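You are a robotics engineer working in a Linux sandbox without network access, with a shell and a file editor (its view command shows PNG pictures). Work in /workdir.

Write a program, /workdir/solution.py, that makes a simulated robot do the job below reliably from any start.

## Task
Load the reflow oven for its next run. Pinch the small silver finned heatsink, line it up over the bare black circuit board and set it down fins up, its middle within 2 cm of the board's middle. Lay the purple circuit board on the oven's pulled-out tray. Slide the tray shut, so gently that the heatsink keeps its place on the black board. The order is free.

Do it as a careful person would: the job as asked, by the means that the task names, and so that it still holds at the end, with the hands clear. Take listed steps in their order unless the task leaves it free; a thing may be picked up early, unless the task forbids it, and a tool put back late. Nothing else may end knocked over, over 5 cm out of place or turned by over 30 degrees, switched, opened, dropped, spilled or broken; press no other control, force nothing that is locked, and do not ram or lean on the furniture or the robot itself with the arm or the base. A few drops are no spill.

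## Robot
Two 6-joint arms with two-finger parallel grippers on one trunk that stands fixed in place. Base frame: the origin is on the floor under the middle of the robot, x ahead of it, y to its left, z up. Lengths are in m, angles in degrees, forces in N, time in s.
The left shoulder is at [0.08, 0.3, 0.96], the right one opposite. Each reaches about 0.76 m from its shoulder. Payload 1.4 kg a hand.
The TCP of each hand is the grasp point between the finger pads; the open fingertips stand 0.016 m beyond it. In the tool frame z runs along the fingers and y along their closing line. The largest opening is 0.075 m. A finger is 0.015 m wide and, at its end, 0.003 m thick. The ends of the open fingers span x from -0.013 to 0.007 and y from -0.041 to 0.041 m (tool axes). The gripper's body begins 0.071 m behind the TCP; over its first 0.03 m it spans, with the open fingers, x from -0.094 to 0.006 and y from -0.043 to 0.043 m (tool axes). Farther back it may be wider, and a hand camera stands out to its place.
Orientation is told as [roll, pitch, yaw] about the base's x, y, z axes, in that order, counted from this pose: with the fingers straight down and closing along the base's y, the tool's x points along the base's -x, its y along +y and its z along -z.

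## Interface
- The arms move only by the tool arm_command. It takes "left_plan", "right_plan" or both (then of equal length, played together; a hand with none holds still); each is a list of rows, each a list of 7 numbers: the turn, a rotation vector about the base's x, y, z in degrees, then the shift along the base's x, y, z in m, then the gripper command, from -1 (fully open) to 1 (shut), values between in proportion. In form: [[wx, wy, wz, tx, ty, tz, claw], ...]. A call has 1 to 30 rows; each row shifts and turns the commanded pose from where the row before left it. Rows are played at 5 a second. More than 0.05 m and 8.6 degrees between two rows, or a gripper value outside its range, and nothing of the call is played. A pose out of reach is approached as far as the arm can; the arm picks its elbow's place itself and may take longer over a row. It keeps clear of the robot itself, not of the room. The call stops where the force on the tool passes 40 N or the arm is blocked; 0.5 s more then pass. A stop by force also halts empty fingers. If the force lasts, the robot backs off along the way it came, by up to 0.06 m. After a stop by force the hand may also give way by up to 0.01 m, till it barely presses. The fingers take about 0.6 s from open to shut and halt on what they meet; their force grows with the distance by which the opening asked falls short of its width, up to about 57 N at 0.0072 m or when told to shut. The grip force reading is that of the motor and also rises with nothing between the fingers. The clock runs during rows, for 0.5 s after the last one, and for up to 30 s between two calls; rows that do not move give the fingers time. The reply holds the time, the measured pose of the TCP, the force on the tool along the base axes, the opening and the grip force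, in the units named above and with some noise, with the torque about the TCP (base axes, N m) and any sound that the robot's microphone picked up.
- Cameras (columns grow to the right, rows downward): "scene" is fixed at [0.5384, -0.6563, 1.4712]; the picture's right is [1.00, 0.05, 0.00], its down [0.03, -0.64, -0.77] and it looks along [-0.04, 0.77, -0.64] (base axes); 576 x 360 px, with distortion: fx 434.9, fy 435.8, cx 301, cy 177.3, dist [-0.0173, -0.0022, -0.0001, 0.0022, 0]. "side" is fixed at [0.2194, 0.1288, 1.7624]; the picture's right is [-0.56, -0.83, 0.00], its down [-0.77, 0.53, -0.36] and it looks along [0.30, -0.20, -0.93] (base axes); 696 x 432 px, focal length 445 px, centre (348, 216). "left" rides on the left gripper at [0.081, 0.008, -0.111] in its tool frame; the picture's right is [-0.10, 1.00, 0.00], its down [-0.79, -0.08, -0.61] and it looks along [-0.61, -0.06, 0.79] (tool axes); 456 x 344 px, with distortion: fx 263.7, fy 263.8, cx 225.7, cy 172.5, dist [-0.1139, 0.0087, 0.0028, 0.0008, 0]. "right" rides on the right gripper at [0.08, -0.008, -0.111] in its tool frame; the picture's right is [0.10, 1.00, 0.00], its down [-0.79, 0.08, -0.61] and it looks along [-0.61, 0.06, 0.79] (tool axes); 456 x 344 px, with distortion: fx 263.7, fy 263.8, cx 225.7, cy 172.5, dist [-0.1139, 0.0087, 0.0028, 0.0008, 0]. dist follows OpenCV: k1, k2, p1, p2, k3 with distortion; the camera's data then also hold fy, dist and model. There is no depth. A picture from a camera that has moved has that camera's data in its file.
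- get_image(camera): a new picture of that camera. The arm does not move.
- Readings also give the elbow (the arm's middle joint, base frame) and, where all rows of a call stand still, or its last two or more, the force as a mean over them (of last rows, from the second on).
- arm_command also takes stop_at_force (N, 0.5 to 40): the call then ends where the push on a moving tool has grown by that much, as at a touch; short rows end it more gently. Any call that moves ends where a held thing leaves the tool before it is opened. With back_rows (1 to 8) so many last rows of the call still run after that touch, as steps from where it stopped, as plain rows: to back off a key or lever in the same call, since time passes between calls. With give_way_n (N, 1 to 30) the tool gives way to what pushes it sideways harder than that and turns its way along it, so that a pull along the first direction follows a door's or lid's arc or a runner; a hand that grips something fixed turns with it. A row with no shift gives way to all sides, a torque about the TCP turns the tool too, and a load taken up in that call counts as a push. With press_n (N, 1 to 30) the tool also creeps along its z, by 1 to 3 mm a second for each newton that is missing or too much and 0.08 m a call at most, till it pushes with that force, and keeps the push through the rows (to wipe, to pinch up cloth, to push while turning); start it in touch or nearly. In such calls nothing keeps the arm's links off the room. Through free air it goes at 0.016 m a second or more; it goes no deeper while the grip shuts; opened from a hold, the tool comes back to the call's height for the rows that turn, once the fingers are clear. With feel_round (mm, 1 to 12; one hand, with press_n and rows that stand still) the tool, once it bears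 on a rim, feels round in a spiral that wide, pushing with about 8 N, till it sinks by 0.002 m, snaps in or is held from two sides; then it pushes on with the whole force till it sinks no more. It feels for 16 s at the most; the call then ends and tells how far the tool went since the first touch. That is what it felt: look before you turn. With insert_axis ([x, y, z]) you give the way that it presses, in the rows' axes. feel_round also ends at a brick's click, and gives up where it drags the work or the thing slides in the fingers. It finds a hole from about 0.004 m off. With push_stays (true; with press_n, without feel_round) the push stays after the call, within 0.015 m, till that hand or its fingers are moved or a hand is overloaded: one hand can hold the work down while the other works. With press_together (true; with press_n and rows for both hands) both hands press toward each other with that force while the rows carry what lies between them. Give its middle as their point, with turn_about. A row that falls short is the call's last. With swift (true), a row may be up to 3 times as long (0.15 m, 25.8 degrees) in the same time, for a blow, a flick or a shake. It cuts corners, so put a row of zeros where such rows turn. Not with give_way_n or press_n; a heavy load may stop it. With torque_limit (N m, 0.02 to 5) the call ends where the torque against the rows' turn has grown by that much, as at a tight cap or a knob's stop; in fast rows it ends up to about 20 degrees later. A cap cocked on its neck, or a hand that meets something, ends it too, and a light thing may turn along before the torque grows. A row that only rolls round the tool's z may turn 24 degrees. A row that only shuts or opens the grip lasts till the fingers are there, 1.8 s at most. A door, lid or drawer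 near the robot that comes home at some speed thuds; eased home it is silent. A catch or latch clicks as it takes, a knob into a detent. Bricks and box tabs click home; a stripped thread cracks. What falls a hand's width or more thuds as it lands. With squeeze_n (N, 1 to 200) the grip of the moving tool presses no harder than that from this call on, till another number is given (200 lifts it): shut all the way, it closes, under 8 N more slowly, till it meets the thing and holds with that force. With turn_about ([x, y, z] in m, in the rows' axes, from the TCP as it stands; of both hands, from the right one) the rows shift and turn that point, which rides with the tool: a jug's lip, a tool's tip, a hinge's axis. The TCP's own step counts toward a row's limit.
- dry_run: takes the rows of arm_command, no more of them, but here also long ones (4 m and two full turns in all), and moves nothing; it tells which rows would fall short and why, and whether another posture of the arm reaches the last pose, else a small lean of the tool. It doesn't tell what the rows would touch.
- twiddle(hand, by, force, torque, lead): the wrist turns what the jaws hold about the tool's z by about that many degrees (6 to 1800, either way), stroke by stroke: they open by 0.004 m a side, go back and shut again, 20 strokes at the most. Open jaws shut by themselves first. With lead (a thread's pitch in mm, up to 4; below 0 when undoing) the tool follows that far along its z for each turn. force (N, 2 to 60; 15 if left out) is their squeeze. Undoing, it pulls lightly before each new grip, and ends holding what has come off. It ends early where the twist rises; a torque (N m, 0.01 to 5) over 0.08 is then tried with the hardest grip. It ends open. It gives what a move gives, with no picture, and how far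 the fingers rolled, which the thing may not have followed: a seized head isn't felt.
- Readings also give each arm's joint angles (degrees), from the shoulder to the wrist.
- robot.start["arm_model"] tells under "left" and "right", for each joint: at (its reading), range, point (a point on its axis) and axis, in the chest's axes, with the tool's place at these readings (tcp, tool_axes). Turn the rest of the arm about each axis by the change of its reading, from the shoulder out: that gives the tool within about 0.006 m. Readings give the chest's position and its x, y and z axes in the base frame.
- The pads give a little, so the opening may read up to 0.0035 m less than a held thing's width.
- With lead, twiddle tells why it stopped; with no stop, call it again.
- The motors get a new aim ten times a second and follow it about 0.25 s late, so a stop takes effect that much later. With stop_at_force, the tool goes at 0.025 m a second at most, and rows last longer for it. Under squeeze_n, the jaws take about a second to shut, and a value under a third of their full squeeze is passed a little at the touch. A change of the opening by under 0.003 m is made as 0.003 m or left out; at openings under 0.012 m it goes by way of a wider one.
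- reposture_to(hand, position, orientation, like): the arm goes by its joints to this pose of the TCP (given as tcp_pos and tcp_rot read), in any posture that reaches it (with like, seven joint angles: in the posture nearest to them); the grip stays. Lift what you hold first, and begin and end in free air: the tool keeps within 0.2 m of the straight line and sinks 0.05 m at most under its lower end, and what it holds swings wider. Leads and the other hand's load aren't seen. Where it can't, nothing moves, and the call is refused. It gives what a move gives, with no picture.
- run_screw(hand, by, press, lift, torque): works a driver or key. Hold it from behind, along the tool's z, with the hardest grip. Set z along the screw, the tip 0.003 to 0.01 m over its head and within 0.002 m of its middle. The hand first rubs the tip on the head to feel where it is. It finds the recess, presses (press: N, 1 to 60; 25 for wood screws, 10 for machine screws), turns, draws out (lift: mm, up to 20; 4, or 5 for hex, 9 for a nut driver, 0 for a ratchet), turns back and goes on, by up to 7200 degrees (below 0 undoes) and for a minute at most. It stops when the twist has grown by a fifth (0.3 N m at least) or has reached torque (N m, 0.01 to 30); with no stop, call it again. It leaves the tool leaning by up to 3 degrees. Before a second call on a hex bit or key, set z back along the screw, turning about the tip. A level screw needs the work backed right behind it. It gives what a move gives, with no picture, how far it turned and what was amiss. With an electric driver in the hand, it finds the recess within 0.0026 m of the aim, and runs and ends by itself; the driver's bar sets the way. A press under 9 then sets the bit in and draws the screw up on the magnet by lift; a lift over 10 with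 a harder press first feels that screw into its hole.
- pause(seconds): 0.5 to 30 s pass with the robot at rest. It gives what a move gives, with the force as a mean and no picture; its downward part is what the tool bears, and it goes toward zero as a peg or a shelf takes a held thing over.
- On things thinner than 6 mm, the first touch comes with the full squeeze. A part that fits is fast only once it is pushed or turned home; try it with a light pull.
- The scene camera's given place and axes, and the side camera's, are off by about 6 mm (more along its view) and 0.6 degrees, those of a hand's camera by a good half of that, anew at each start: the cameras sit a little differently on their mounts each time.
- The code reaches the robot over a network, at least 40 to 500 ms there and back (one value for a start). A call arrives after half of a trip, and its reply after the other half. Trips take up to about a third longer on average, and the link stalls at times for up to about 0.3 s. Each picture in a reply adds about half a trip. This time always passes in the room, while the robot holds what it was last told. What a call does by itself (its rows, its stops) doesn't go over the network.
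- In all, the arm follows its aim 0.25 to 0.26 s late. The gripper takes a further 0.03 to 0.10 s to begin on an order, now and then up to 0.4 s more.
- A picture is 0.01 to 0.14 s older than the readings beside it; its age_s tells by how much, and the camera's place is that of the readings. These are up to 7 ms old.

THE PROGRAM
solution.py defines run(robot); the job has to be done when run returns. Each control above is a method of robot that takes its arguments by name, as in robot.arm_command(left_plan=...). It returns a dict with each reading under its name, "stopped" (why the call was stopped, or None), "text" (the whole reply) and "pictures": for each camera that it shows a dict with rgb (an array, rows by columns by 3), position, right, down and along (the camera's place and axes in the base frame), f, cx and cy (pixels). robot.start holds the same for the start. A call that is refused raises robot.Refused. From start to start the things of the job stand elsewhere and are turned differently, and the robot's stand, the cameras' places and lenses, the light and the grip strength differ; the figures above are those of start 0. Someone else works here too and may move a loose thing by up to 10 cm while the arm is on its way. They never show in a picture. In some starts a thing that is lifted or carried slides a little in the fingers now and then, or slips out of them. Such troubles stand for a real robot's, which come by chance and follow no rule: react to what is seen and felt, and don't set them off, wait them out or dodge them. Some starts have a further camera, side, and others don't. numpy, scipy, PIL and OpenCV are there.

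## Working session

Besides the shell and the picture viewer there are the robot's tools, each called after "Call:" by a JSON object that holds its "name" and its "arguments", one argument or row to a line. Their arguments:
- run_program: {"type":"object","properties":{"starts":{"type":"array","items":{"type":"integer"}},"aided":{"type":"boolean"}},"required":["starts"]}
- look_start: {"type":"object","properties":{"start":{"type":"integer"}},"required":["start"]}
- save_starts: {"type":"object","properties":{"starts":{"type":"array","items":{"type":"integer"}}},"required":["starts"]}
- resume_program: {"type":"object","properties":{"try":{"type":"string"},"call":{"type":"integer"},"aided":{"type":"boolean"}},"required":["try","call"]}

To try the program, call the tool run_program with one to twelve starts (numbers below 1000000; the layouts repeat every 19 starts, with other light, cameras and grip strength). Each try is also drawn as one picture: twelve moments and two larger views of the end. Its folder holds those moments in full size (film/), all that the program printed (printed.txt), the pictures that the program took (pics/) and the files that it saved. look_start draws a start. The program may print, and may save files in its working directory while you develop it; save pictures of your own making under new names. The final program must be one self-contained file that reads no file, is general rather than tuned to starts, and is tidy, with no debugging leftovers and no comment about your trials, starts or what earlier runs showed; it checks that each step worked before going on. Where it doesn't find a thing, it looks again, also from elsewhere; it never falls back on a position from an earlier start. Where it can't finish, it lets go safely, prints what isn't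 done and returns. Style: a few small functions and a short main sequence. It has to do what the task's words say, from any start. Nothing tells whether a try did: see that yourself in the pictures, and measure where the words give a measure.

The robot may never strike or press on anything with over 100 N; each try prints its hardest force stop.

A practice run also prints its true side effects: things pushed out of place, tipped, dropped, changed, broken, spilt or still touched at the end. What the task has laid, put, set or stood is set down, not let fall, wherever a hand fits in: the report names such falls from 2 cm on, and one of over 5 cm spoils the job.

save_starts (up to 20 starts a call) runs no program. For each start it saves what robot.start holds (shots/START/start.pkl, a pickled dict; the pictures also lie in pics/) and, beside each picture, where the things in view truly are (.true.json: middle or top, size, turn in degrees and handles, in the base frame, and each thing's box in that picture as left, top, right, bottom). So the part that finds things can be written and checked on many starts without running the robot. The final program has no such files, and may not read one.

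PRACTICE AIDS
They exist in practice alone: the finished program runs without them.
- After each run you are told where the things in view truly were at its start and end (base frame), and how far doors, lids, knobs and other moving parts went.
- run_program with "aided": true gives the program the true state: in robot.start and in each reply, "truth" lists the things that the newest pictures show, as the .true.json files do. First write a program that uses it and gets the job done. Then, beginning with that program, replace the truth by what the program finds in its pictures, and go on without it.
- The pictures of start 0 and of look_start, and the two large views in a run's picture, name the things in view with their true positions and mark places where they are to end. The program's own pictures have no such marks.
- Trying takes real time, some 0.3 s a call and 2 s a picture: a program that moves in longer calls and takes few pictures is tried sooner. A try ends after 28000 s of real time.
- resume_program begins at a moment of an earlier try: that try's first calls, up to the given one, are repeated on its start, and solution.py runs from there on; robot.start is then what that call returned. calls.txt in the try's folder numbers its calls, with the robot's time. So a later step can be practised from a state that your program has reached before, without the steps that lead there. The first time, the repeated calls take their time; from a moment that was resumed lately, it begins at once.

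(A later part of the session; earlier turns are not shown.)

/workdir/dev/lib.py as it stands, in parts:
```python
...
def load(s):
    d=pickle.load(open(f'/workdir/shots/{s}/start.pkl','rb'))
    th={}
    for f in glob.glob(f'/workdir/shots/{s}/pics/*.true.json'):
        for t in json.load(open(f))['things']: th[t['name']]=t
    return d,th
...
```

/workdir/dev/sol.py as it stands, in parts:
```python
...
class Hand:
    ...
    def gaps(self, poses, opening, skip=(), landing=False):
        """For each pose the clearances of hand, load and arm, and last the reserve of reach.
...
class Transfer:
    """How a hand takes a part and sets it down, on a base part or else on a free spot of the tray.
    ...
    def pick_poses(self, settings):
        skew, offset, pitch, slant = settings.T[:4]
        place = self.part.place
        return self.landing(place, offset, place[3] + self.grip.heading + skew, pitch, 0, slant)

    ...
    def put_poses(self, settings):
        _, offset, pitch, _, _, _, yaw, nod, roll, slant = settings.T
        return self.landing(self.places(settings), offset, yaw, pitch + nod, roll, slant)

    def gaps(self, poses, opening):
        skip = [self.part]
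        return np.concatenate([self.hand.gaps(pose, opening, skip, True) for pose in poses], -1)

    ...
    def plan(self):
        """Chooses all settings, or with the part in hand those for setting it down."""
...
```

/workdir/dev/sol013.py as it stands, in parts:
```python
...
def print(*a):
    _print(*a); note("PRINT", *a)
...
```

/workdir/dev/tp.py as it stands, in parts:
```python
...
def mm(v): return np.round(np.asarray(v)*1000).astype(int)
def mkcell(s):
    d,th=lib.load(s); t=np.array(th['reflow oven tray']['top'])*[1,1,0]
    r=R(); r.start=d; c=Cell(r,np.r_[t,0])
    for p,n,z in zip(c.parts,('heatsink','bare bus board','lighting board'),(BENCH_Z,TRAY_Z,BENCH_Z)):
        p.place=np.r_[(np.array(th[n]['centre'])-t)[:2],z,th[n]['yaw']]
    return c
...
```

Call:
{"name": "run_program", "arguments": {
  "starts": [13,2,4,18],
  "aided": true
}}

```text
start 13: the program ran to its end; ended at 1353 s after 768 calls; force stops 0; side effects: none; picture: runs/013_start13/film.png
truly, at the start (base frame, m): heatsink middle [0.513, -0.324, 0.861], turned -30.0 degrees; bare bus board middle [0.677, 0.024, 0.887], turned -117.0 degrees; lighting board middle [0.604, 0.242, 0.857], turned -59.0 degrees; reflow oven tray top [0.64, 0.05, 0.886], turned -90.0 degrees; reflow oven drawer middle [0.595, 0.05, 0.899], slid to 0.2 (shut 0.0, open 0.2); stencil printer lid middle [0.653, 0.47, 0.884], turned to -0.0 degrees (shut 0.0, open 100.0); crimper lever middle [0.603, -0.6, 1.033], turned to -38.0 degrees (shut -38.0, open 2.0); stencil squeegee middle [0.669, 0.54, 0.913], slid to 0.0 (shut 0.0, open 0.14); inspection microscope save button middle [0.705, -0.39, 0.883], slid to -0.0 (shut 0.0, open 0.003); silicone mat middle [0.57, -0.88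, 0.852], turned -90.0 degrees
truly, at the end (base frame, m): heatsink middle [0.679, 0.02, 0.899], turned 59.0 degrees; bare bus board middle [0.677, 0.024, 0.887], turned -117.0 degrees; lighting board middle [0.602, 0.167, 0.857], turned -72.0 degrees; reflow oven tray top [0.64, 0.05, 0.886], turned -90.0 degrees; reflow oven drawer middle [0.595, 0.05, 0.899], slid to 0.2 (shut 0.0, open 0.2); crimper lever middle [0.603, -0.6, 1.033], turned to -38.0 degrees (shut -38.0, open 2.0); stencil printer lid middle [0.653, 0.47, 0.884], turned to -0.0 degrees (shut 0.0, open 100.0)
truly, parts that move: reflow oven drawer slides from 0 (shut) to 200 (open) mm: 200 at the start, 199.9 to 200 on the way, 200 at the end; stencil printer lid turns from 0 (shut) to 100 (open) degrees: -0 at the start, -0 to -0 on the way, -0 at the end; crimper lever turns from -38 (shut) to 2 (open) degrees: -38 at the start, -38 to -38 on the way, -38 at the end; stencil squeegee slides from 0 (shut) to 140 (open) mm: 0 at the start, 0 to 0 on the way, 0 at the end; inspection microscope save button slides from 0 (shut) to 3 (open) mm: -0 at the start, -0 to -0 on the way, -0 at the end; inspection microscope  switch turns from -7 (shut) to 7 (open) degrees: -7 at the start, -7 to -7 on the way, -7 at the end; reflow oven start button slides from 0 (shut) to 3 (open) mm: -0 at the start, -0 to -0 on the way, -0 at the end; reflow oven power switch turns from -7 (shut) to 7 (open) degrees: -7 at the start, -7 to -7 on the way, -7 at the end
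Looking again: the purple board had to be drawn into the open first.
Looking again: the left arm was stopped: stopped in row 1 (left hand): the held thing left the tool; the commanded pose is now the measured one.
Looking again: the purple board is not where it seemed to be.
Looking again: the purple board is not where it seemed to be.
Looking again: the left hand was held up on its way.
Looking again: the purple board is not where it seemed to be.
Looking again: the purple board had to be drawn into the open first.
Looking again: the purple board is not where it seemed to be.
Looking again: the purple board is not where it seemed to be.
Looking again: the purple board is not where it seemed to be.
Looking again: the purple board is not where it seemed to be.
Looking again: the purple board is not where it seemed to be.
Looking again: the purple board is not where it seemed to be.
Not done: the purple board is not in place; the tray is not shut.
calls 769 cpu 267

start 2: the program ran to its end; ended at 613 s after 385 calls; force stops 0; side effects: none; picture: runs/013_start2/film.png
truly, at the start (base frame, m): heatsink middle [0.584, -0.181, 0.861], turned 63.0 degrees; bare bus board middle [0.609, 0.025, 0.887], turned 119.0 degrees; lighting board middle [0.437, 0.262, 0.857], turned 112.0 degrees; reflow oven tray top [0.59, 0.0, 0.886], turned -90.0 degrees; reflow oven drawer middle [0.545, 0.0, 0.899], slid to 0.2 (shut 0.0, open 0.2); stencil printer lid middle [0.603, 0.42, 0.884], turned to -0.0 degrees (shut 0.0, open 100.0); inspection microscope  switch middle [0.665, -0.312, 0.885], turned to -7.0 degrees (shut -7.0, open 7.0); stencil squeegee middle [0.619, 0.49, 0.913], slid to 0.0 (shut 0.0, open 0.14); inspection microscope save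 button middle [0.655, -0.44, 0.883], slid to -0.0 (shut 0.0, open 0.003); reflow oven power switch middle [0.684, -0.12, 1.022], turned to -7.0 degrees (shut -7.0, open 7.0); inspection microscope middle [0.75, -0.38, 1.015], turned -90.0 degrees; reflow oven start button middle [0.686, -0.05, 1.022], slid to -0.0 (shut 0.0, open 0.003); microscope head middle [0.762, -0.38, 1.072], slid to 0.0 (shut 0.0, open 0.03)
truly, at the end (base frame, m): reflow oven drawer middle [0.745, 0.0, 0.899], slid to 0.0 (shut 0.0, open 0.2); stencil printer lid middle [0.603, 0.42, 0.884], turned to -0.0 degrees (shut 0.0, open 100.0); stencil squeegee middle [0.619, 0.49, 0.913], slid to 0.0 (shut 0.0, open 0.14); inspection microscope  switch middle [0.665, -0.312, 0.885], turned to -7.0 degrees (shut -7.0, open 7.0); inspection microscope save button middle [0.655, -0.44, 0.883], slid to -0.0 (shut 0.0, open 0.003); crimper lever middle [0.553, -0.65, 1.033], turned to -38.0 degrees (shut -38.0, open 2.0); reflow oven power switch middle [0.684, -0.12, 1.022], turned to -7.0 degrees (shut -7.0, open 7.0)
truly, parts that move: reflow oven drawer slides from 0 (shut) to 200 (open) mm: 200 at the start, -0 to 200 on the way, 0 at the end; stencil printer lid turns from 0 (shut) to 100 (open) degrees: -0 at the start, -0 to -0 on the way, -0 at the end; inspection microscope  switch turns from -7 (shut) to 7 (open) degrees: -7 at the start, -7 to -7 on the way, -7 at the end; stencil squeegee slides from 0 (shut) to 140 (open) mm: 0 at the start, 0 to 0 on the way, 0 at the end; inspection microscope save button slides from 0 (shut) to 3 (open) mm: -0 at the start, -0 to -0 on the way, -0 at the end; reflow oven power switch turns from -7 (shut) to 7 (open) degrees: -7 at the start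, -7 to -7 on the way, -7 at the end; reflow oven start button slides from 0 (shut) to 3 (open) mm: -0 at the start, -0 to -0 on the way, -0 at the end; microscope head slides from 0 (shut) to 30 (open) mm: 0 at the start, 0 to 0 on the way, 0 at the end
Looking again: the right arm was stopped: stopped in row 4 (right hand): the held thing left the tool; the commanded pose is now the measured one.
While putting it back: the heatsink slipped out of the fingers.
Done: the tray is loaded and shut.
calls 386 cpu 59

start 4: the program ran to its end; ended at 654 s after 361 calls; force stops 0; side effects: none; picture: runs/013_start4/film.png
truly, at the start (base frame, m): heatsink middle [0.406, -0.256, 0.861], turned -10.0 degrees; bare bus board middle [0.496, 0.116, 0.887], turned -49.0 degrees; lighting board middle [0.444, 0.306, 0.857], turned -104.0 degrees; reflow oven tray top [0.49, 0.1, 0.886], turned -90.0 degrees; reflow oven drawer middle [0.445, 0.1, 0.899], slid to 0.2 (shut 0.0, open 0.2); stencil printer lid middle [0.503, 0.52, 0.884], turned to -0.0 degrees (shut 0.0, open 100.0); inspection microscope save button middle [0.555, -0.34, 0.883], slid to -0.0 (shut 0.0, open 0.003); inspection microscope  switch middle [0.565, -0.212, 0.885], turned to -7.0 degrees (shut -7.0, open 7.0); stencil squeegee middle [0.519, 0.59, 0.913], slid to 0.0 (shut 0.0, open 0.14); crimper lever middle [0.453, -0.55, 1.033], turned to -38.0 degrees (shut -38.0, open 2.0); reflow oven start button middle [0.586, 0.05, 1.022], slid to -0.0 (shut 0.0, open 0.003); inspection microscope middle [0.65, -0.28, 1.015], turned -90.0 degrees; reflow oven power switch middle [0.584, -0.02, 1.022], turned to -7.0 degrees (shut -7.0, open 7.0); microscope head middle [0.662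, -0.28, 1.072], slid to 0.0 (shut 0.0, open 0.03); reflow oven middle [0.74, 0.1, 0.955], turned -90.0 degrees
truly, at the end (base frame, m): reflow oven drawer middle [0.645, 0.1, 0.899], slid to 0.0 (shut 0.0, open 0.2); crimper lever middle [0.453, -0.55, 1.033], turned to -38.0 degrees (shut -38.0, open 2.0); inspection microscope save button middle [0.555, -0.34, 0.883], slid to -0.0 (shut 0.0, open 0.003); stencil printer lid middle [0.503, 0.52, 0.884], turned to -0.0 degrees (shut 0.0, open 100.0); inspection microscope  switch middle [0.565, -0.212, 0.885], turned to -7.0 degrees (shut -7.0, open 7.0); microscope head middle [0.662, -0.28, 1.072], slid to 0.0 (shut 0.0, open 0.03); stencil squeegee middle [0.519, 0.59, 0.913], slid to 0.0 (shut 0.0, open 0.14); inspection microscope middle [0.65, -0.28, 1.015], turned -90.0 degrees; reflow oven start button middle [0.586, 0.05, 1.022], slid to -0.0 (shut 0.0, open 0.003); reflow oven power switch middle [0.584, -0.02, 1.022], turned to -7.0 degrees (shut -7.0, open 7.0)
truly, parts that move: reflow oven drawer slides from 0 (shut) to 200 (open) mm: 200 at the start, -0 to 200 on the way, 0 at the end; stencil printer lid turns from 0 (shut) to 100 (open) degrees: -0 at the start, -0 to -0 on the way, -0 at the end; inspection microscope save button slides from 0 (shut) to 3 (open) mm: -0 at the start, -0 to -0 on the way, -0 at the end; inspection microscope  switch turns from -7 (shut) to 7 (open) degrees: -7 at the start, -7 to -7 on the way, -7 at the end; stencil squeegee slides from 0 (shut) to 140 (open) mm: 0 at the start, 0 to 0 on the way, 0 at the end; crimper lever turns from -38 (shut) to 2 (open) degrees: -38 at the start, -38 to -38 on the way, -38 at the end; reflow oven start button slides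 from 0 (shut) to 3 (open) mm: -0 at the start, -0 to -0 on the way, -0 at the end; reflow oven power switch turns from -7 (shut) to 7 (open) degrees: -7 at the start, -7 to -7 on the way, -7 at the end
Looking again: the purple board had to be drawn into the open first.
Looking again: the purple board had to be drawn into the open first.
Done: the tray is loaded and shut.
calls 362 cpu 60

start 18: the program ran to its end; ended at 2710 s after 1199 calls; force stops 0; side effects: heatsink tipped; picture: runs/013_start18/film.png
truly, at the start (base frame, m): heatsink middle [0.558, -0.192, 0.861], turned 97.0 degrees; bare bus board middle [0.582, -0.026, 0.887], turned -154.0 degrees; lighting board middle [0.42, 0.102, 0.857], turned 109.0 degrees; reflow oven tray top [0.59, 0.0, 0.886], turned -90.0 degrees; reflow oven drawer middle [0.545, 0.0, 0.899], slid to 0.2 (shut 0.0, open 0.2); stencil printer lid middle [0.603, 0.42, 0.884], turned to -0.0 degrees (shut 0.0, open 100.0); inspection microscope  switch middle [0.665, -0.312, 0.885], turned to -7.0 degrees (shut -7.0, open 7.0); stencil squeegee middle [0.619, 0.49, 0.913], slid to 0.0 (shut 0.0, open 0.14); inspection microscope save button middle [0.655, -0.44, 0.883], slid to -0.0 (shut 0.0, open 0.003); reflow oven power switch middle [0.684, -0.12, 1.022], turned to -7.0 degrees (shut -7.0, open 7.0); inspection microscope middle [0.75, -0.38, 1.015], turned -90.0 degrees; reflow oven start button middle [0.686, -0.05, 1.022], slid to -0.0 (shut 0.0, open 0.003); crimper lever middle [0.553, -0.65, 1.033], turned to -38.0 degrees (shut -38.0, open 2.0); microscope head middle [0.762, -0.38, 1.072], slid to 0.0 (shut 0.0, open 0.03)
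truly, at the end (base frame, m): heatsink middle [0.571, -0.183, 0.87], turned 17.0 degrees; bare bus board middle [0.582, -0.026, 0.887], turned -154.0 degrees; lighting board middle [0.597, 0.077, 0.893], turned 108.0 degrees; reflow oven tray top [0.59, 0.0, 0.886], turned -90.0 degrees; reflow oven drawer middle [0.545, 0.0, 0.899], slid to 0.1999 (shut 0.0, open 0.2); stencil printer lid middle [0.603, 0.42, 0.884], turned to -0.0 degrees (shut 0.0, open 100.0); stencil squeegee middle [0.619, 0.49, 0.913], slid to 0.0 (shut 0.0, open 0.14); crimper lever middle [0.553, -0.65, 1.033], turned to -38.0 degrees (shut -38.0, open 2.0); inspection microscope  switch middle [0.665, -0.312, 0.885], turned to -7.0 degrees (shut -7.0, open 7.0); inspection microscope save button middle [0.655, -0.44, 0.883], slid to -0.0 (shut 0.0, open 0.003)
truly, parts that move: reflow oven drawer slides from 0 (shut) to 200 (open) mm: 200 at the start, 199.9 to 200 on the way, 199.9 at the end; stencil printer lid turns from 0 (shut) to 100 (open) degrees: -0 at the start, -0 to -0 on the way, -0 at the end; inspection microscope  switch turns from -7 (shut) to 7 (open) degrees: -7 at the start, -7 to -7 on the way, -7 at the end; stencil squeegee slides from 0 (shut) to 140 (open) mm: 0 at the start, 0 to 0 on the way, 0 at the end; inspection microscope save button slides from 0 (shut) to 3 (open) mm: -0 at the start, -0 to -0 on the way, -0 at the end; reflow oven power switch turns from -7 (shut) to 7 (open) degrees: -7 at the start, -7 to -7 on the way, -7 at the end; reflow oven start button slides from 0 (shut) to 3 (open) mm: -0 at the start, -0 to -0 on the way, -0 at the end; crimper lever turns from -38 (shut) to 2 (open) degrees: -38 at the start, -38 to -38 on the way, -38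 at the end
Looking again: the right arm was stopped: stopped in row 1 (right hand): the held thing left the tool; the commanded pose is now the measured one.
While putting it back: the heatsink slipped out of the fingers.
Looking again: the heatsink is not where it seemed to be.
Looking again: the heatsink had to be drawn into the open first.
Looking again: the heatsink is not where it seemed to be.
Looking again: the heatsink is nowhere to be seen.
Looking again: the heatsink is not where it seemed to be.
Looking again: the heatsink is not where it seemed to be.
Looking again: the heatsink is nowhere to be seen.
Looking again: the heatsink is not where it seemed to be.
Looking again: the heatsink is nowhere to be seen.
Looking again: the heatsink is nowhere to be seen.
Looking again: the heatsink is not where it seemed to be.
Looking again: the heatsink is nowhere to be seen.
Not done: the heatsink is not in place; the tray is not shut.
calls 1200 cpu 492
```

```bash
cd /workdir/runs && grep -v "  reg\|search" 013_start18/notes.txt | sed -n '1,200p' | grep -n "" | sed -n '14,62p' | cut -c1-175
```

```text
14:[56] travel right [-309 -325 1050][ 0 20  0] off [0 0 1][0 0 0] least 46
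15:[60] plan left purple board free head 180 [ 1.532  0.01  33.523  0.654 -0.017  0.086 -3.004 -1.857 -0.001  0.211] cost 1.19 gaps 15 15
16:[63] travel left [-223  124  938][-67  30   0] off [-1  1 -2][ 0  0 -1] least 43
17:[64]   measure purpl True q0.86 dep38 d23 moved [-1  2  0] [-1.  -0.3] [-169  102  850][109] true [-170  102  857][109]
18:[65] opening left 32 -> 32
19:[67] travel left [-203  129  911][-70  34   0] off [0 0 0][0 0 0] least 30
20:[68]   measure purpl True q0.85 dep33 d20 moved [0 1 0] [-0.9 -0.1] [-168  101  850][109] true [-170  102  857][109]
21:[73] creep left (0, 0, -1) off [0 1 0][0 0 0] wound 0
22:[78] creep left (0, 0, -1) off [0 0 1][0 0 0] wound 7
23:[79] lower left [-194  104  871][-70  34   0] off [0 0 1][0 0 0]
24:[80] opening left 0 -> 10
25:[84] creep left (0, 0, 1) off [-1  1  5][0 0 0] wound 0
26:[88] lift [-211  119  924][-70  34   1] [-188  116  850][109] true [-188  116  908][110]
27:[104] travel left [-27 102 947][-71  36   1] off [3 0 1][0 0 1] least 8
28:[105]   measure black False q0.00 [ -8 -26 886][-154] true [ -8 -26 887][-154]
29:[115] creep left (0, 0, -1) off [1 0 0][0 0 1] wound 1
30:[117] creep left (0, 0, -1) off [ 2  0 20][0 0 0] wound 7
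31:[118] lower left [-21  84 907][-71  36   1] off [1 0 5][0 0 0]
32:[119] opening left 30 -> 30
33:[121] creep left (0, 0, 1) off [-2 -1  1][ 0  0 -1] wound 0
34:[124] opening left 75 -> 75
35:[131] travel left [-299  335 1050][ 0 20  0] off [-3  1 -4][ 0 -1  0] least 17
36:[135] plan right heatsink base head 0 [-12.221   0.009  47.038   0.327   0.      0.     75.059   0.028   0.225   0.762] cost 1.79 gaps 13 16
37:[138] travel right [ -25 -233  943][65 35  0] off [ 0 -1  1][0 0 0] least 46
38:[139]   measure heats True q0.98 dep35 d21 moved [ 0  2 -3] [-0.  -0.9] [ -31 -188  850][97] true [ -31 -189  861][98]
39:[140] opening right 64 -> 66
40:[143] travel right [ -34 -218  913][85 47  0] off [ 0 -3  0][0 0 0] least 28
41:[144]   measure heats False q0.64 [ -31 -188  850][97] true [ -31 -189  861][98]
42:[145] opening right 75 -> 75
43:[145] plan right heatsink base head 0 [-12.697   0.006  47.748   0.261   0.      0.     73.442   1.25   -0.846   0.167] cost 1.82 gaps 14 15
44:[150] travel right [ -40 -239  952][61 33  0] off [1 0 2][0 0 0] least 37
45:[151]   measure heats True q0.96 dep35 d22 moved [ 0  2 -4] [-0.4 -0.6] [ -32 -188  850][97] true [ -31 -189  861][98]
46:[152] opening right 64 -> 65
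47:[156] travel right [ -34 -213  913][84 48  0] off [0 0 0][0 0 0] least 27
48:[157]   measure heats True q0.74 dep21 d17 moved [ 0  0 -2] [ 0.2 -0.3] [ -32 -188  850][96] true [ -31 -189  861][98]
49:[161] creep right (0, 0, -1) off [ 0 -1  0][0 0 0] wound 0
50:[162] creep right (0, 0, -1) off [-2 -1 -3][0 0 1] wound 0
51:[162] lower right [ -33 -202  873][84 48  0] off [-2 -1 -4][0 0 1]
52:[163] opening right 0 -> 39
53:[164] creep right (0, 0, 1) off [0 0 0][0 0 0] wound 0
54:[169] lift [ -36 -212  910][83 48  1] [ -32 -198  850][96] true [ -30 -194  903][85]
55:[177] STOPPED stopped in row 1 (right hand): the held thing left the tool; the commanded pose is now the measured one
56:[177] PRINT Looking again: the right arm was stopped: stopped in row 1 (right hand): the held thing left the tool; the commanded pose is now the measured one.
57:[177] PRINT While putting it back: the heatsink slipped out of the fingers.
58:[178] opening right 26 -> 26
59:[182] creep right (0, 0, 1) off [0 0 1][0 0 0] wound 0
60:[183] opening right 75 -> 75
61:[186] travel right [-309 -325 1050][ 0 20  0] off [-1 -1 -2][0 0 0] least 18
62:[193] travel right [ -56 -160  990][ 0 26  0] off [0 0 2][0 0 0] least 40
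```

```bash
cd /workdir/runs && grep -v "  reg\|search" 013_start13/notes.txt | sed -n '3,75p' | cut -c1-160
```

```text
[19] travel left [-49 250 943][-42  31   0] off [2 2 2][0 0 0] least 45
[20]   measure purpl True q0.97 dep35 d23 moved [ 1 -2 -7] [-0.3  1. ] [-36 191 850][-59] true [-36 192 857][-59]
[20] dragplan left 4.50 [-39 170 867][ 14  17 -26] [ 0 50]
[21] opening left 0 -> 0
[26] travel left [-39 240 907][ 14  17 -26] off [-2  0  0][0 0 0] least 26
[32] creep left (0, 0, -1) off [ 3 -1 30][ 0  1 -1] wound 11
[43] creep left [ 0. -1.  0.] off [ 4 -9  1][0 2 1] wound 0
[44] opening left 20 -> 20
[51] creep left (0, 0, 1) off [-2 -9  0][-1 -1 -1] wound 0
[52] opening left 75 -> 75
[53] PRELUDE DONE purple board [-36 191 850][-59] wanted [-36 121 850][-59] true [-38 118 857][-72]
[59] travel left [-353  282 1050][ 0 20  0] off [-4 -2 -5][ 0 -1  0] least 30
[66] travel left [-49 248 947][-36  34   0] off [1 2 1][0 0 0] least 42
[67]   measure purpl False q0.27 [-36 191 850][-59] true [-38 118 857][-72]
[67]   measure purpl True q0.96 dep29 d29 moved [0 0 0] [-0.   0.6] [-38 114 850][-72] true [-38 118 857][-72]
[67] plan none
[67] dragplan left 6.13 [-34 167 867][ 13  18 -29] [ 0 50]
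[67] dragplan right inf [-85 147 863][ 60  45 -45] [ 0 50]
[70] travel left [-12 207 932][-54  46   0] off [ 2 -1  3][0 0 0] least 34
[71]   measure purpl True q0.74 dep27 d23 moved [ 2 -5 -1] [2.2 1.5] [-39 115 850][-73] true [-38 118 857][-72]
[71] dragplan left 5.92 [-35 167 867][ 13  19 -30] [ 0 50]
[72] opening left 0 -> 0
[78] travel left [-35 167 907][ 13  19 -30] off [ 1 -1  2][0 0 0] least 11
[85] creep left (0, 0, -1) off [ 2 -2 28][-1  0 -1] wound 10
[91] creep left [0. 1. 0.] off [ -2   0 -12][ 1 -1  1] wound 0
[91] dragged [-39 165 850][-73] true [-38 118 857][-72]
[91] PRINT Looking again: the purple board had to be drawn into the open first.
[92] opening left 20 -> 20
[99] creep left (0, 0, 1) off [ 0  1 -1][0 0 0] wound 0
[100] opening left 75 -> 75
[106] travel left [-353  282 1050][ 0 20  0] off [-4 -1 -2][ 0 -1  0] least 32
[113] travel left [-65 253 956][-9 28  0] off [ 1 -2  0][0 0 0] least 32
[114]   measure purpl False q0.34 [-39 165 850][-73] true [-38 118 857][-72]
[114]   measure purpl False q0.54 [-38 116 850][-72] true [-38 118 857][-72]
[114]   measure purpl False q0.53 [-38 133 850][3] true [-38 118 857][-72]
[117] travel left [-16 213 939][-60  49   0] off [ 0  3 10][1 1 1] least 42
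[118]   measure purpl True q0.71 dep26 d25 moved [0 0 0] [0.4 0.6] [-38 115 850][-72] true [-38 118 857][-72]
[118] plan none
[118] dragplan left 5.90 [-34 167 867][ 15  18 -29] [ 0 50]
[118] dragplan right inf [-84 139 865][-18  45  37] [ 0 50]
[125] travel left [-108  165  924][-80  44   0] off [2 1 2][0 0 0] least 27
[126]   measure purpl True q0.72 dep25 d22 moved [-1  0  1] [ 2.2 -1.1] [-37 115 850][-70] true [-38 118 857][-72]
[126] dragplan left 5.88 [-34 167 867][ 15  19 -29] [ 0 50]
[127] opening left 0 -> 17
[135] STOPPED stopped in row 1 (left hand): the held thing left the tool; the commanded pose is now the measured one
[135] PRINT Looking again: the left arm was stopped: stopped in row 1 (left hand): the held thing left the tool; the commanded pose is now the measured one.
[136] opening left 20 -> 20
[143] creep left (0, 0, 1) off [0 0 4][0 0 0] wound 0
[144] opening left 75 -> 75
[147] travel left [-353  282 1050][ 0 20  0] off [-3  1 -5][ 1 -1  0] least 1
[154] travel left [-16 217 938][-58  49   0] off [1 2 2][0 0 0] least 40
[155]   measure purpl False q0.65 [-37 115 850][-70] true [-38 118 857][-72]
[155]   measure purpl False q0.65 [-39 112 850][-73] true [-38 118 857][-72]
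[155]   measure purpl False q0.65 [-43 123 850][-72] true [-38 118 857][-72]
[162] travel left [-111  158  929][-76  51   0] off [0 0 3][0 0 0] least 27
[163]   measure purpl True q0.69 dep24 d22 moved [ 0 -1 -1] [0.3 0.8] [-38 116 850][-74] true [-38 118 857][-72]
[163] plan none
[163] dragplan left 5.71 [-34 167 867][ 13  19 -29] [ 0 50]
[163] dragplan right inf [-85 149 863][ 60  45 -45] [ 0 50]
[166] travel left [-115  188  922][-65  52   0] off [ 0 -1  1][0 0 0] least 27
[167]   measure purpl False q0.65 [-38 116 850][-74] true [-38 118 857][-72]
[167] PRINT Looking again: the purple board is not where it seemed to be.
[171] travel left [-353  282 1050][ 0 20  0] off [-4 -3 -3][-1 -1  0] least 38
[179] travel left [-46 164 959][-9 31  0] off [3 1 1][0 0 0] least 32
[180]   measure purpl False q0.00 [-38 116 850][-74] true [-38 118 857][-72]
[180]   measure purpl False q0.00 [-60 131 850][13] true [-38 118 857][-72]
[180]   measure purpl False q0.00 [-68 141 850][-121] true [-38 118 857][-72]
[186] travel left [-139  185  946][-41  46   0] off [ 1 -1  8][0 1 0] least 26
[187]   measure purpl True q0.81 dep24 d28 moved [-1  1  3] [-0.8 -2.1] [-29 113 850][-70] true [-38 118 857][-72]
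[187] plan none
[187] dragplan left 6.62 [-26 166 867][ 11  21 -30] [ 0 50]
[187] dragplan right inf [-80 144 863][ 57  45 -45] [ 0 50]
[192] travel left [-52 107 967][ 2 37  0] off [0 0 1][0 0 0] least 31
```

```bash
cd /workdir/dev && cat calls.py; python calls.py 013_start18 162 179 | cut -c1-200; python - <<'EOF'
import pickle,numpy as np
for run,a,b in (('013_start18',160,190),):
    L=pickle.load(open(f'/workdir/runs/{run}/log.pkl','rb'))
    for i in range(a,b):
        r=L['log'][i][2]
        t=[t for t in r.get('truth',[]) or [] if t['name']=='heatsink']
        print(i+1,r.get('t'),r.get('right_opening'),r.get('right_grasp_force'),np.round(np.array(r['right_tcp_pos'])*1000) if 'right_tcp_pos' in r else '',t and {k:v for k,v in t[0].items() if k not in('name','size','box')})
EOF
grep -v "  reg\|search" /workdir/runs/013_start2/notes.txt | grep -B16 -A3 STOPPED | cut -c1-160
```

```text
import sys; from show import *
L=loadrun(sys.argv[1]); o,turn=L['origin']; a,b=int(sys.argv[2]),int(sys.argv[3])
np.set_printoptions(suppress=True,linewidth=220)
prev={}
for i,(n,kw,r) in enumerate(L['log'][:b]):
    for h in('left','right'):
        if h+'_tcp_pos' in r:
            p=(np.array(r[h+'_tcp_pos'])-o)@turn
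            if i>=a-1 and h+'_plan' in kw:
                rows=np.array(kw[h+'_plan']); 
                print(i+1,h[0],len(rows),'cmd',np.round(rows[:,3:6].sum(0)*1000).astype(int),np.round(rows[:,:3].sum(0)).astype(int),'moved',np.round((p-prev[h])*1000).astype(int),'at',np.round(p*1000).astype(int),np.round(r[h+'_tcp_rot']).astype(int),'F',np.round(r[h+'_contact_force']).astype(int),'op',r[h+'_opening'],r.get('stopped') or '')
            prev[h]=p
    if i>=a-1 and n!='arm_command': print(i+1,n,kw)
162 r 3 cmd [ 0  0 -4] [0 0 0] moved [-2  0 -9] at [ -26 -207  865] [ -3 -46  88] F [ 5 -1  0] op 0.0647 
163 r 3 cmd [0 0 0] [0 0 0] moved [-1  1  0] at [ -27 -206  865] [ -2 -46  88] F [-3  0  0] op 0.0393 
164 r 3 cmd [0 0 8] [0 0 0] moved [0 0 8] at [ -26 -206  874] [ -2 -46  88] F [ 6 -1  0] op 0.0393 
165 r 2 cmd [  0 -10   0] [0 0 0] moved [ 0 -6  4] at [ -26 -212  878] [ -3 -46  89] F [-7  1 -3] op 0.0393 
166 r 2 cmd [ 0 -4 -4] [0 0 0] moved [ 0 -3 -1] at [ -26 -215  877] [ -3 -46  89] F [-3  1  0] op 0.0393 
167 r 3 cmd [-1  0 20] [0 0 0] moved [-1 -1 16] at [ -27 -217  894] [ -2 -46  88] F [-7  1 -2] op 0.0393 
168 r 2 cmd [1 1 4] [0 0 0] moved [2 0 6] at [ -25 -216  899] [ -2 -46  88] F [-6  1 -1] op 0.0393 
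169 r 2 cmd [-1  1 10] [0 0 0] moved [-2  0  7] at [ -27 -216  906] [ -2 -46  88] F [-4  1 -2] op 0.0393 
170 r 3 cmd [ 6  9 14] [ 0  0 -4] moved [6 7 7] at [ -22 -209  913] [ -1 -47  84] F [ 9 -2  1] op 0.0393 
171 r 2 cmd [0 2 7] [ 0 -1  0] moved [0 3 6] at [ -21 -206  920] [ -2 -46  84] F [ 7 -2  0] op 0.0393 
172 r 3 cmd [ 6  8 14] [ 0  0 -4] moved [ 5  8 13] at [ -16 -199  933] [ -2 -46  81] F [ 1 -2 -2] op 0.0393 
173 r 4 cmd [ 2 18  8] [-1  0 -4] moved [ 4 17  9] at [ -12 -182  942] [ -3 -45  77] F [ 6 -1  0] op 0.0393 
174 r 3 cmd [ 1 18  6] [-1  0 -4] moved [ 2 19  8] at [ -10 -163  949] [ -4 -45  74] F [10 -1  1] op 0.0393 
175 r 3 cmd [ 1 16  6] [-1  0 -3] moved [ 1 16  4] at [ -10 -147  954] [ -3 -44  70] F [6 0 0] op 0.0393 
176 r 3 cmd [ 3 18  8] [-1  0 -4] moved [ 2 18  7] at [  -8 -129  961] [ -4 -42  67] F [ 0  0 -1] op 0.0347 
177 r 5 cmd [-15  33  15] [-2  0 -6] moved [2 0 3] at [  -5 -129  964] [ -4 -43  67] F [-5 -2 -2] op 0.0056 stopped in row 1 (right hand): the held thing left the tool; the commanded pose is now the m
178 r 3 cmd [0 0 0] [0 0 0] moved [0 0 0] at [  -5 -129  964] [ -4 -43  67] F [-3 -2 -2] op 0.0261 
179 r 3 cmd [0 0 8] [0 0 0] moved [0 0 9] at [  -5 -129  973] [ -5 -43  68] F [-4  0 -2] op 0.0261 
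161 280.6 0.0647 0.1 [ 563. -208.  874.] {'centre': [0.559, -0.189, 0.861], 'yaw': 98.0, 'tilt': 0, 'foot_top_z': [0.85, 0.872]}
162 282.2 0.0647 0.1 [ 561. -208.  865.] {'centre': [0.559, -0.189, 0.861], 'yaw': 98.0, 'tilt': 0, 'foot_top_z': [0.85, 0.872]}
163 284.9 0.0393 26.5 [ 560. -207.  865.] {'centre': [0.561, -0.186, 0.862], 'yaw': 84.0, 'tilt': 1, 'foot_top_z': [0.85, 0.873]}
164 286.5 0.0393 26.4 [ 560. -207.  874.] {'centre': [0.561, -0.186, 0.869], 'yaw': 84.0, 'tilt': 1, 'foot_top_z': [0.858, 0.881]}
165 287.9 0.0393 26.2 [ 561. -213.  878.] {'centre': [0.561, -0.19, 0.874], 'yaw': 85.0, 'tilt': 0, 'foot_top_z': [0.863, 0.885]}
166 289.3 0.0393 27.1 [ 561. -216.  877.] {'centre': [0.561, -0.193, 0.874], 'yaw': 85.0, 'tilt': 0, 'foot_top_z': [0.863, 0.885]}
167 290.9 0.0393 26.7 [ 560. -218.  894.] {'centre': [0.56, -0.194, 0.89], 'yaw': 85.0, 'tilt': 1, 'foot_top_z': [0.879, 0.902]}
168 292.2 0.0393 26.6 [ 562. -217.  899.] {'centre': [0.562, -0.194, 0.896], 'yaw': 85.0, 'tilt': 1, 'foot_top_z': [0.885, 0.907]}
169 293.6 0.0393 26.6 [ 560. -217.  906.] {'centre': [0.56, -0.194, 0.903], 'yaw': 85.0, 'tilt': 1, 'foot_top_z': [0.892, 0.914]}
170 295.9 0.0393 27.0 [ 565. -210.  913.] {'centre': [0.567, -0.19, 0.909], 'yaw': 81.0, 'tilt': 2, 'foot_top_z': [0.897, 0.921]}
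171 297.2 0.0393 27.0 [ 566. -207.  920.] {'centre': [0.568, -0.187, 0.915], 'yaw': 81.0, 'tilt': 1, 'foot_top_z': [0.904, 0.927]}
172 298.9 0.0393 26.2 [ 571. -200.  933.] {'centre': [0.574, -0.179, 0.929], 'yaw': 77.0, 'tilt': 1, 'foot_top_z': [0.917, 0.94]}
173 300.7 0.0393 26.7 [ 574. -183.  942.] {'centre': [0.579, -0.163, 0.936], 'yaw': 73.0, 'tilt': 1, 'foot_top_z': [0.924, 0.948]}
174 302.3 0.0393 26.5 [ 576. -164.  949.] {'centre': [0.582, -0.144, 0.943], 'yaw': 70.0, 'tilt': 2, 'foot_top_z': [0.931, 0.955]}
175 303.8 0.0393 25.8 [ 576. -148.  954.] {'centre': [0.583, -0.128, 0.947], 'yaw': 67.0, 'tilt': 3, 'foot_top_z': [0.934, 0.959]}
176 305.4 0.0347 0.0 [ 578. -130.  961.] {'centre': [0.562, -0.132, 0.906], 'yaw': 50.0, 'tilt': 20, 'foot_top_z': [0.887, 0.925]}
177 306.7 0.0056 0.2 [ 581. -130.  964.] {'centre': [0.557, -0.141, 0.897], 'yaw': 52.0, 'tilt': 0, 'foot_top_z': [0.886, 0.908]}
178 308.4 0.0261 0.2 [ 580. -130.  964.] {'centre': [0.557, -0.141, 0.897], 'yaw': 52.0, 'tilt': 0, 'foot_top_z': [0.886, 0.908]}
179 310.0 0.0261 0.0 [ 581. -130.  973.] {'centre': [0.557, -0.141, 0.897], 'yaw': 52.0, 'tilt': 0, 'foot_top_z': [0.886, 0.908]}
180 311.6 0.0261 0.0 [ 581. -130.  985.] {'centre': [0.557, -0.141, 0.897], 'yaw': 52.0, 'tilt': 0, 'foot_top_z': [0.886, 0.908]}
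181 313.2 0.0261 0.2 [ 580. -130.  993.] {'centre': [0.557, -0.141, 0.897], 'yaw': 52.0, 'tilt': 0, 'foot_top_z': [0.886, 0.908]}
182 314.7 0.0261 0.0 [ 580. -130. 1001.] {'centre': [0.557, -0.141, 0.897], 'yaw': 52.0, 'tilt': 0, 'foot_top_z': [0.886, 0.908]}
183 316.5 0.0749 0.1 [ 580. -130. 1001.] {'centre': [0.557, -0.141, 0.897], 'yaw': 52.0, 'tilt': 0, 'foot_top_z': [0.886, 0.908]}
184 319.0 0.0749 0.0 [ 486. -185. 1031.] {'centre': [0.557, -0.141, 0.897], 'yaw': 52.0, 'tilt': 0, 'foot_top_z': [0.886, 0.908]}
185 321.6 0.0749 0.0 [ 389. -269. 1032.] {'centre': [0.557, -0.141, 0.897], 'yaw': 52.0, 'tilt': 0, 'foot_top_z': [0.886, 0.908]}
186 324.0 0.0749 0.1 [ 288. -335. 1044.] {'centre': [0.557, -0.141, 0.897], 'yaw': 52.0, 'tilt': 0, 'foot_top_z': [0.886, 0.908]}
187 None None None  {'centre': [0.557, -0.141, 0.897], 'yaw': 52.0, 'tilt': 0, 'foot_top_z': [0.886, 0.908]}
188 None None None  {'centre': [0.557, -0.141, 0.897], 'yaw': 52.0, 'tilt': 0, 'foot_top_z': [0.886, 0.908]}
189 None None None  {'centre': [0.557, -0.141, 0.897], 'yaw': 52.0, 'tilt': 0, 'foot_top_z': [0.886, 0.908]}
190 None None None  {'centre': [0.557, -0.141, 0.897], 'yaw': 52.0, 'tilt': 0, 'foot_top_z': [0.886, 0.908]}
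[215] opening right 64 -> 63
[218] travel right [ -37 -301  913][63 46  0] off [-1 -1 -1][0 0 0] least 28
[219]   measure heats False q0.55 [ -21 -270  850][64] true [ -22 -269  861][64]
[220] opening right 75 -> 75
[220] plan right heatsink base head 0 [ 1.007  0.006 45.344  0.478 -0.001 -0.    59.851  3.464 -2.094  0.366] cost 1.36 gaps 16 15
[223] travel right [ -50 -287  941][50 29  0] off [-3  0 -3][0 0 0] least 36
[224]   measure heats True q0.99 dep37 d20 moved [ 1  1 -3] [-0.6  0.2] [ -22 -269  850][64] true [ -22 -269  861][64]
[225] opening right 64 -> 63
[229] travel right [ -36 -299  913][65 45  0] off [ 0  0 -2][0 0 0] least 28
[230]   measure heats False q0.60 [ -22 -269  850][64] true [ -22 -269  861][64]
[239] creep right (0, 0, -1) off [0 1 0][0 0 0] wound 0
[241] creep right (0, 0, -1) off [-2  0 -2][0 0 1] wound 0
[241] lower right [ -27 -281  873][65 45  0] off [-2  0 -3][0 0 1]
[242] opening right 0 -> 40
[245] creep right (0, 0, 1) off [-2 -1  1][ 0 -1  1] wound 0
[248] lift [ -29 -282  915][65 45  1] [ -22 -269  850][64] true [ -26 -274  880][68]
[249] STOPPED stopped in row 4 (right hand): the held thing left the tool; the commanded pose is now the measured one
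[249] PRINT Looking again: the right arm was stopped: stopped in row 4 (right hand): the held thing left the tool; the commanded pose is now the measured one.
[249] PRINT While putting it back: the heatsink slipped out of the fingers.
[250] opening right 20 -> 20
```

```bash
cd /workdir/dev && cat > held.py <<'EOF'
import sys,pickle,numpy as np
from scipy.spatial.transform import Rotation as Rot
np.set_printoptions(suppress=True,linewidth=200)
run,h,name,a,b=sys.argv[1],sys.argv[2],sys.argv[3],int(sys.argv[4]),int(sys.argv[5])
L=pickle.load(open(f'/workdir/runs/{run}/log.pkl','rb'))
for i in range(a-1,b):
    r=L['log'][i][2]
    t=[t for t in r.get('truth',[]) or [] if t['name'].startswith(name)]
    if h+'_tcp_pos' not in r or not t: continue
    R=Rot.from_euler('xyz',r[h+'_tcp_rot'],degrees=True).as_matrix()@np.diag([-1,1,-1]); t=t[0]
    print(i+1,r['t'],r[h+'_opening'],r[h+'_grasp_force'],'z',t['foot_top_z'][0],'in hand',np.round((np.array(t['centre'])-r[h+'_tcp_pos'])@R*1000),round(t['yaw']-r[h+'_tcp_rot'][2]),'tilt',t['tilt'],r.get('stopped') or '', *[r[k] for k in r if 'sound' in k or 'heard' in k])
EOF
python held.py 013_start2 right heat 241 251 | cut -c1-110; grep -n STOPPED ../runs/012_start40/notes.txt | cut -c1-80;  grep -v "  reg" /workdir/runs/013_start18/notes.txt | awk -F'[][]' '$2>=186 && $2<=262' | cut -c1-150
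```

```text
241 371.2 0.0633 0.0 z 0.85 in hand [-4.  1. 15.] -8 tilt 0 
242 373.6 0.0396 28.6 z 0.85 in hand [-5.  1. 14.] -9 tilt 0 
243 374.9 0.0396 28.7 z 0.85 in hand [-5.  1. 14.] -8 tilt 0 
244 376.3 0.0396 29.0 z 0.853 in hand [-6.  1. 14.] -8 tilt 1 
245 377.5 0.0396 28.1 z 0.858 in hand [-5.  2. 14.] -8 tilt 1 
246 379.1 0.0396 29.0 z 0.876 in hand [-5.  2. 14.] -7 tilt 2 
247 380.3 0.0396 29.3 z 0.881 in hand [-5.  2. 14.] -8 tilt 1 
248 382.2 0.0393 28.3 z 0.853 in hand [17.  5. 30.] -4 tilt 46 
249 385.6 0.0 24.9 z 0.85 in hand [77.  1. 25.] -5 tilt 0 stopped in row 4 (right hand): the held thing left t
250 387.2 0.02 0.1 z 0.85 in hand [77.  1. 25.] -5 tilt 0 
251 388.6 0.02 0.0 z 0.85 in hand [79. -0. 28.] -5 tilt 0 
61:[130] STOPPED stopped in row 2 (right hand): the held thing left the tool; th
92:[172] STOPPED stopped in row 3 (left hand): the held thing left the tool; the
[186] travel right [-309 -325 1050][ 0 20  0] off [-1 -1 -2][0 0 0] least 18
[190]   search ? 4 views [2 1 0][0] q0.61 next0.26 
[190]   search purpl 4 views [  7  79 886][108] q0.76 next0.27 true [  7  77 893][108]
[190]   search heats 4 views [ -33 -138  888][53] q0.91 next0.53 true [ -33 -141  897][52]
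[190]   search heats 4 views [ -30 -153  850][47] q0.55 next0.48 true [ -33 -141  897][52]
[193] travel right [ -56 -160  990][ 0 26  0] off [0 0 2][0 0 0] least 40
[194]   search heats 1 views [ -32 -140  888][54] q0.77 next0.45 true [ -33 -141  897][52]
[194]   search heats 1 views [  45 -299  850][1] q0.44 next0.41 true [ -33 -141  897][52]
[194]   measure heats True q0.99 dep45 d21 moved [ 1  0 -1] [-0.6  1.3] [ -33 -141  888][52] true [ -33 -141  897][52]
[194]   search black 4 views [ -8 -25 886][-154] q0.80 next0.61 true [ -8 -26 887][-154]
[194] plan right heatsink base head 270 [14.332  0.002 28.381  0.019 -0.004 -0.    10.142  4.133  1.174  0.533] cost 1.90 gaps 12 14
[197] travel right [ -42 -185  977][14 28  0] off [ 0 -1  4][0 0 0] least 37
[198]   measure heats False q0.66 [ -33 -141  888][52] true [ -40 -111  897][49]
[198] PRINT Looking again: the heatsink is not where it seemed to be.
[201] travel right [-309 -325 1050][ 0 20  0] off [-1 -3 -1][0 0 0] least 41
[205]   search ? 4 views [2 2 0][0] q0.62 next0.26 
[205]   search purpl 4 views [  7  79 886][108] q0.75 next0.27 true [  7  77 893][108]
[205]   search heats 4 views [ -40 -110  888][49] q0.86 next0.53 true [ -40 -111  897][49]
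[205]   search heats 4 views [-57 319 850][4] q0.48 next0.47 true [ -40 -111  897][49]
[211] travel left [ -98  -38 1006][-80  44   0] off [ 1 -1  1][0 0 0] least 29
[212]   search heats 1 views [ -41 -110  888][49] q0.94 next0.29 true [ -40 -111  897][49]
[212]   search heats 1 views [ -30 -187  850][142] q0.68 next0.39 true [ -40 -111  897][49]
[212]   measure heats True q0.98 dep29 d26 moved [0 1 2] [-0.8 -0.2] [ -40 -114  888][50] true [ -40 -111  897][49]
[212]   search black 4 views [ -8 -26 886][-154] q0.81 next0.61 true [ -8 -26 887][-154]
[212] plan none
[212] dragplan left 2.74 [-36 -96 922][ 14  16 -45] [  0 -50]
[212] dragplan right 0.61 [ -40 -119  926][-3 22 15] [  0 -50]
[218] travel left [-299  335 1050][ 0 20  0] off [-3  2 -3][ 0 -1  0] least 38
[221] travel right [ -30 -173  990][53 36  0] off [0 1 1][0 0 0] least 36
[222]   measure heats True q0.92 dep36 d23 moved [ 0  0 -3] [-0.2  0.1] [ -40 -114  888][50] true [ -40 -111  897][49]
[222] dragplan right 0.63 [ -40 -118  926][-2 22 15] [  0 -50]
[223] opening right 0 -> 0
[226] travel right [ -40 -118  966][-2 22 15] off [ 0 -1  1][0 0 0] least 40
[237] creep right (0, 0, -1) off [ 1  0 18][0 1 0] wound 11
[244] creep right [-0. -1.  0.] off [ 2 -3 -7][0 0 0] wound 0
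[244] dragged [ -40 -164  888][50] true [ -18 -186  872][17]
[244] PRINT Looking again: the heatsink had to be drawn into the open first.
[245] opening right 20 -> 20
[251] creep right (0, 0, 1) off [1 0 4][0 0 0] wound 0
[252] opening right 75 -> 75
[257] travel right [-309 -325 1050][ 0 20  0] off [ 3 -2  1][0 1 0] least 43
[261]   search ? 4 views [2 1 0][0] q0.63 next0.25 
[261]   search purpl 4 views [  7  78 886][108] q0.76 next0.27 true [  7  77 893][108]
[261]   search heats 4 views [ -2 -13 888][118] q0.53 next0.34 true [ -19 -183  870][17]
[261]   search heats 4 views [ -18 -188  850][177] q0.55 next0.47 true [ -19 -183  870][17]
```

```bash
cd /workdir/dev && cat > t1.py <<'EOF'
from tp import *
c=mkcell(18); c.purple.place=np.array([.007,.078,.886,108]); p=c.heatsink; p.place=np.array([-.04,-.114,.888,50])
for h in c.hands:
    for g in p.grips:
        t=Transfer(h,p,g,p.base).plan(); S=t.settings
        G=t.gaps(t.pick_poses(S),g.opening); P=t.gaps(t.put_poses(S),g.release)
        print(h.name,g.heading,S,round(t.cost,1),mm(G.min()),G.argmin(),len(G),mm(P.min()),P.argmin())
EOF
python t1.py
```

```text
left 0 [-15.      0.     57.961   0.095  -0.004  -0.001 -69.658  -6.385  -3.005   0.605] 381.8 -112 187 188 13 50
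left 180 [ 15.      0.     47.33    0.371  -0.002   0.007 -71.207   3.187  -1.722   0.677] 380.0 -118 187 188 14 50
left 90 [  3.347   0.003   0.      0.031  -0.002   0.009 107.764 -10.     -6.      0.   ] 520.1 -117 187 188 -46 187
left 270 [  4.86    0.006  46.212   0.742   0.003  -0.002 -72.039   3.941  -2.208   0.633] 20.6 -1 63 188 13 93
right 0 [-14.635   0.006  19.353   0.118  -0.004   0.001  19.178  10.      2.046   0.533] 10.0 -2 84 188 4 93
right 180 [15.     0.012 11.667  0.    -0.01  -0.005 10.614 10.     6.     0.822] 214.3 -60 187 188 -12 93
right 90 [-15.      0.005  17.436   0.     -0.003  -0.006  12.769   9.925   5.748   0.787] 176.0 -56 187 188 0 93
right 270 [15.     0.    25.02   0.166 -0.006 -0.001  8.602  7.253  5.323  0.479] 4.8 0 83 188 13 14
```

```bash
cd /workdir/runs && grep -l "left the tool\|slipped" */printed.txt */calls.txt 2>/dev/null | cut -d/ -f1 | sort -u | tr '\n' ' '; cd ../dev; cat > inhand.py <<'EOF'
import sys,glob,pickle,numpy as np
from scipy.spatial.transform import Rotation as Rot
np.set_printoptions(suppress=True,linewidth=200)
for d in sorted(sum([glob.glob(f'/workdir/runs/{a}_*') for a in sys.argv[1:]],[])):
    L=pickle.load(open(d+'/log.pkl','rb')); out=[]
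    for h in('left','right'):
        seg=[]
        for i,(n,kw,r) in enumerate(L['log']+[('',{},{h+'_opening':0.075,h+'_grasp_force':0})]):
            if h+'_opening' not in r: continue
            if r[h+'_grasp_force']>15 and r[h+'_opening']>0.004:
                R=Rot.from_euler('xyz',r[h+'_tcp_rot'],degrees=True).as_matrix()@np.diag([-1,1,-1])
                name='heatsink' if r[h+'_opening']>.03 else 'lighting board'
                for t in r.get('truth',[]) or []:
                    if t['name']==name: seg.append((i+1,r['t'],*((np.array(t['centre'])-r[h+'_tcp_pos'])@R*1000),(t['yaw']-r[h+'_tcp_rot'][2]),t['tilt'],t['foot_top_z'][0],name))
            elif seg:
                A=np.array([s[:-1] for s in seg]); A[:,5]=(A[:,5]-A[0,5]+180)%360-180
                j=np.linalg.norm(np.diff(A[:,2:5],axis=0),axis=1) if len(A)>1 else np.zeros(1)
                out.append(f"{seg[0][-1][0]}@{seg[0][0]} {A[-1,1]-A[0,1]:.0f}s jump{j.max():.0f} tilt{A[:,6].max():.0f} zmax{(A[:,7].max()-.886)*1000:.0f}"); seg=[]
    print(d.split('/')[-1],' | '.join(out))
EOF
echo; python inhand.py 008 011 012 013
```

```text
007_start13 012_start40 013_start13 013_start18 013_start2 
008_start0 l@29 58s jump3 tilt7 zmax58 | h@113 57s jump3 tilt8 zmax81
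008_start13 l@35 40s jump4 tilt3 zmax46 | h@133 44s jump4 tilt9 zmax68
008_start2 l@33 72s jump4 tilt11 zmax93 | h@136 55s jump3 tilt4 zmax71
008_start3 l@30 64s jump5 tilt7 zmax45 | h@109 44s jump3 tilt7 zmax71
008_start5 l@29 40s jump3 tilt9 zmax48 | h@101 79s jump2 tilt11 zmax76 | h@198 81s jump3 tilt10 zmax68 | h@301 67s jump3 tilt9 zmax79
008_start7 l@29 54s jump4 tilt9 zmax31 | h@101 43s jump4 tilt8 zmax79
011_start20 l@31 42s jump3 tilt5 zmax37 | h@100 36s jump3 tilt5 zmax58
011_start23 l@61 44s jump3 tilt4 zmax46 | h@119 47s jump5 tilt3 zmax77
011_start24 l@29 36s jump5 tilt10 zmax43 | h@93 46s jump3 tilt9 zmax68
011_start25 l@47 47s jump2 tilt8 zmax34 | h@119 43s jump7 tilt6 zmax81
011_start27 l@30 29s jump1 tilt9 zmax39 | h@90 36s jump2 tilt3 zmax77
011_start28 l@32 32s jump2 tilt3 zmax45 | h@104 34s jump2 tilt7 zmax60
011_start29 l@32 32s jump3 tilt2 zmax52 | h@91 34s jump4 tilt8 zmax75
011_start30 l@30 41s jump4 tilt9 zmax42 | h@98 40s jump3 tilt11 zmax67
011_start31 l@32 36s jump2 tilt5 zmax47 | h@103 40s jump4 tilt8 zmax62
011_start33 l@28 51s jump3 tilt4 zmax48 | h@96 44s jump3 tilt7 zmax59
011_start35 l@32 36s jump3 tilt3 zmax45 | h@94 50s jump3 tilt11 zmax60
011_start37 l@33 44s jump3 tilt3 zmax119 | h@112 41s jump3 tilt4 zmax72
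012_start38 l@28 58s jump3 tilt6 zmax40 | h@133 45s jump4 tilt16 zmax78
012_start40 l@32 61s jump4 tilt10 zmax32 | l@169 2s jump1 tilt2 zmax7 | h@124 7s jump2 tilt4 zmax-15 | h@214 43s jump4 tilt6 zmax83
012_start41 l@32 67s jump7 tilt11 zmax27 | l@140 29s jump2 tilt2 zmax46 | h@197 47s jump4 tilt7 zmax75
012_start43 l@27 32s jump4 tilt11 zmax49 | h@85 51s jump4 tilt7 zmax72
012_start45 l@31 62s jump2 tilt12 zmax27 | h@105 43s jump2 tilt6 zmax77
012_start51 
012_start53 l@39 38s jump2 tilt7 zmax55 | h@115 38s jump4 tilt7 zmax93
012_start55 l@31 34s jump2 tilt2 zmax42 | h@96 43s jump3 tilt7 zmax60
012_start69 l@36 35s jump3 tilt6 zmax50 | h@101 42s jump3 tilt11 zmax61
012_start87 l@31 36s jump4 tilt9 zmax36 | h@89 35s jump2 tilt7 zmax69
013_start13 h@244 36s jump4 tilt12 zmax67
013_start18 l@80 56s jump4 tilt4 zmax115 | h@163 19s jump3 tilt3 zmax48
013_start2 l@79 55s jump1 tilt5 zmax44 | l@167 34s jump3 tilt5 zmax49 | h@242 9s jump28 tilt46 zmax-5 | h@281 48s jump4 tilt7 zmax77
013_start4 l@198 60s jump3 tilt7 zmax53 | h@264 41s jump5 tilt3 zmax75
```

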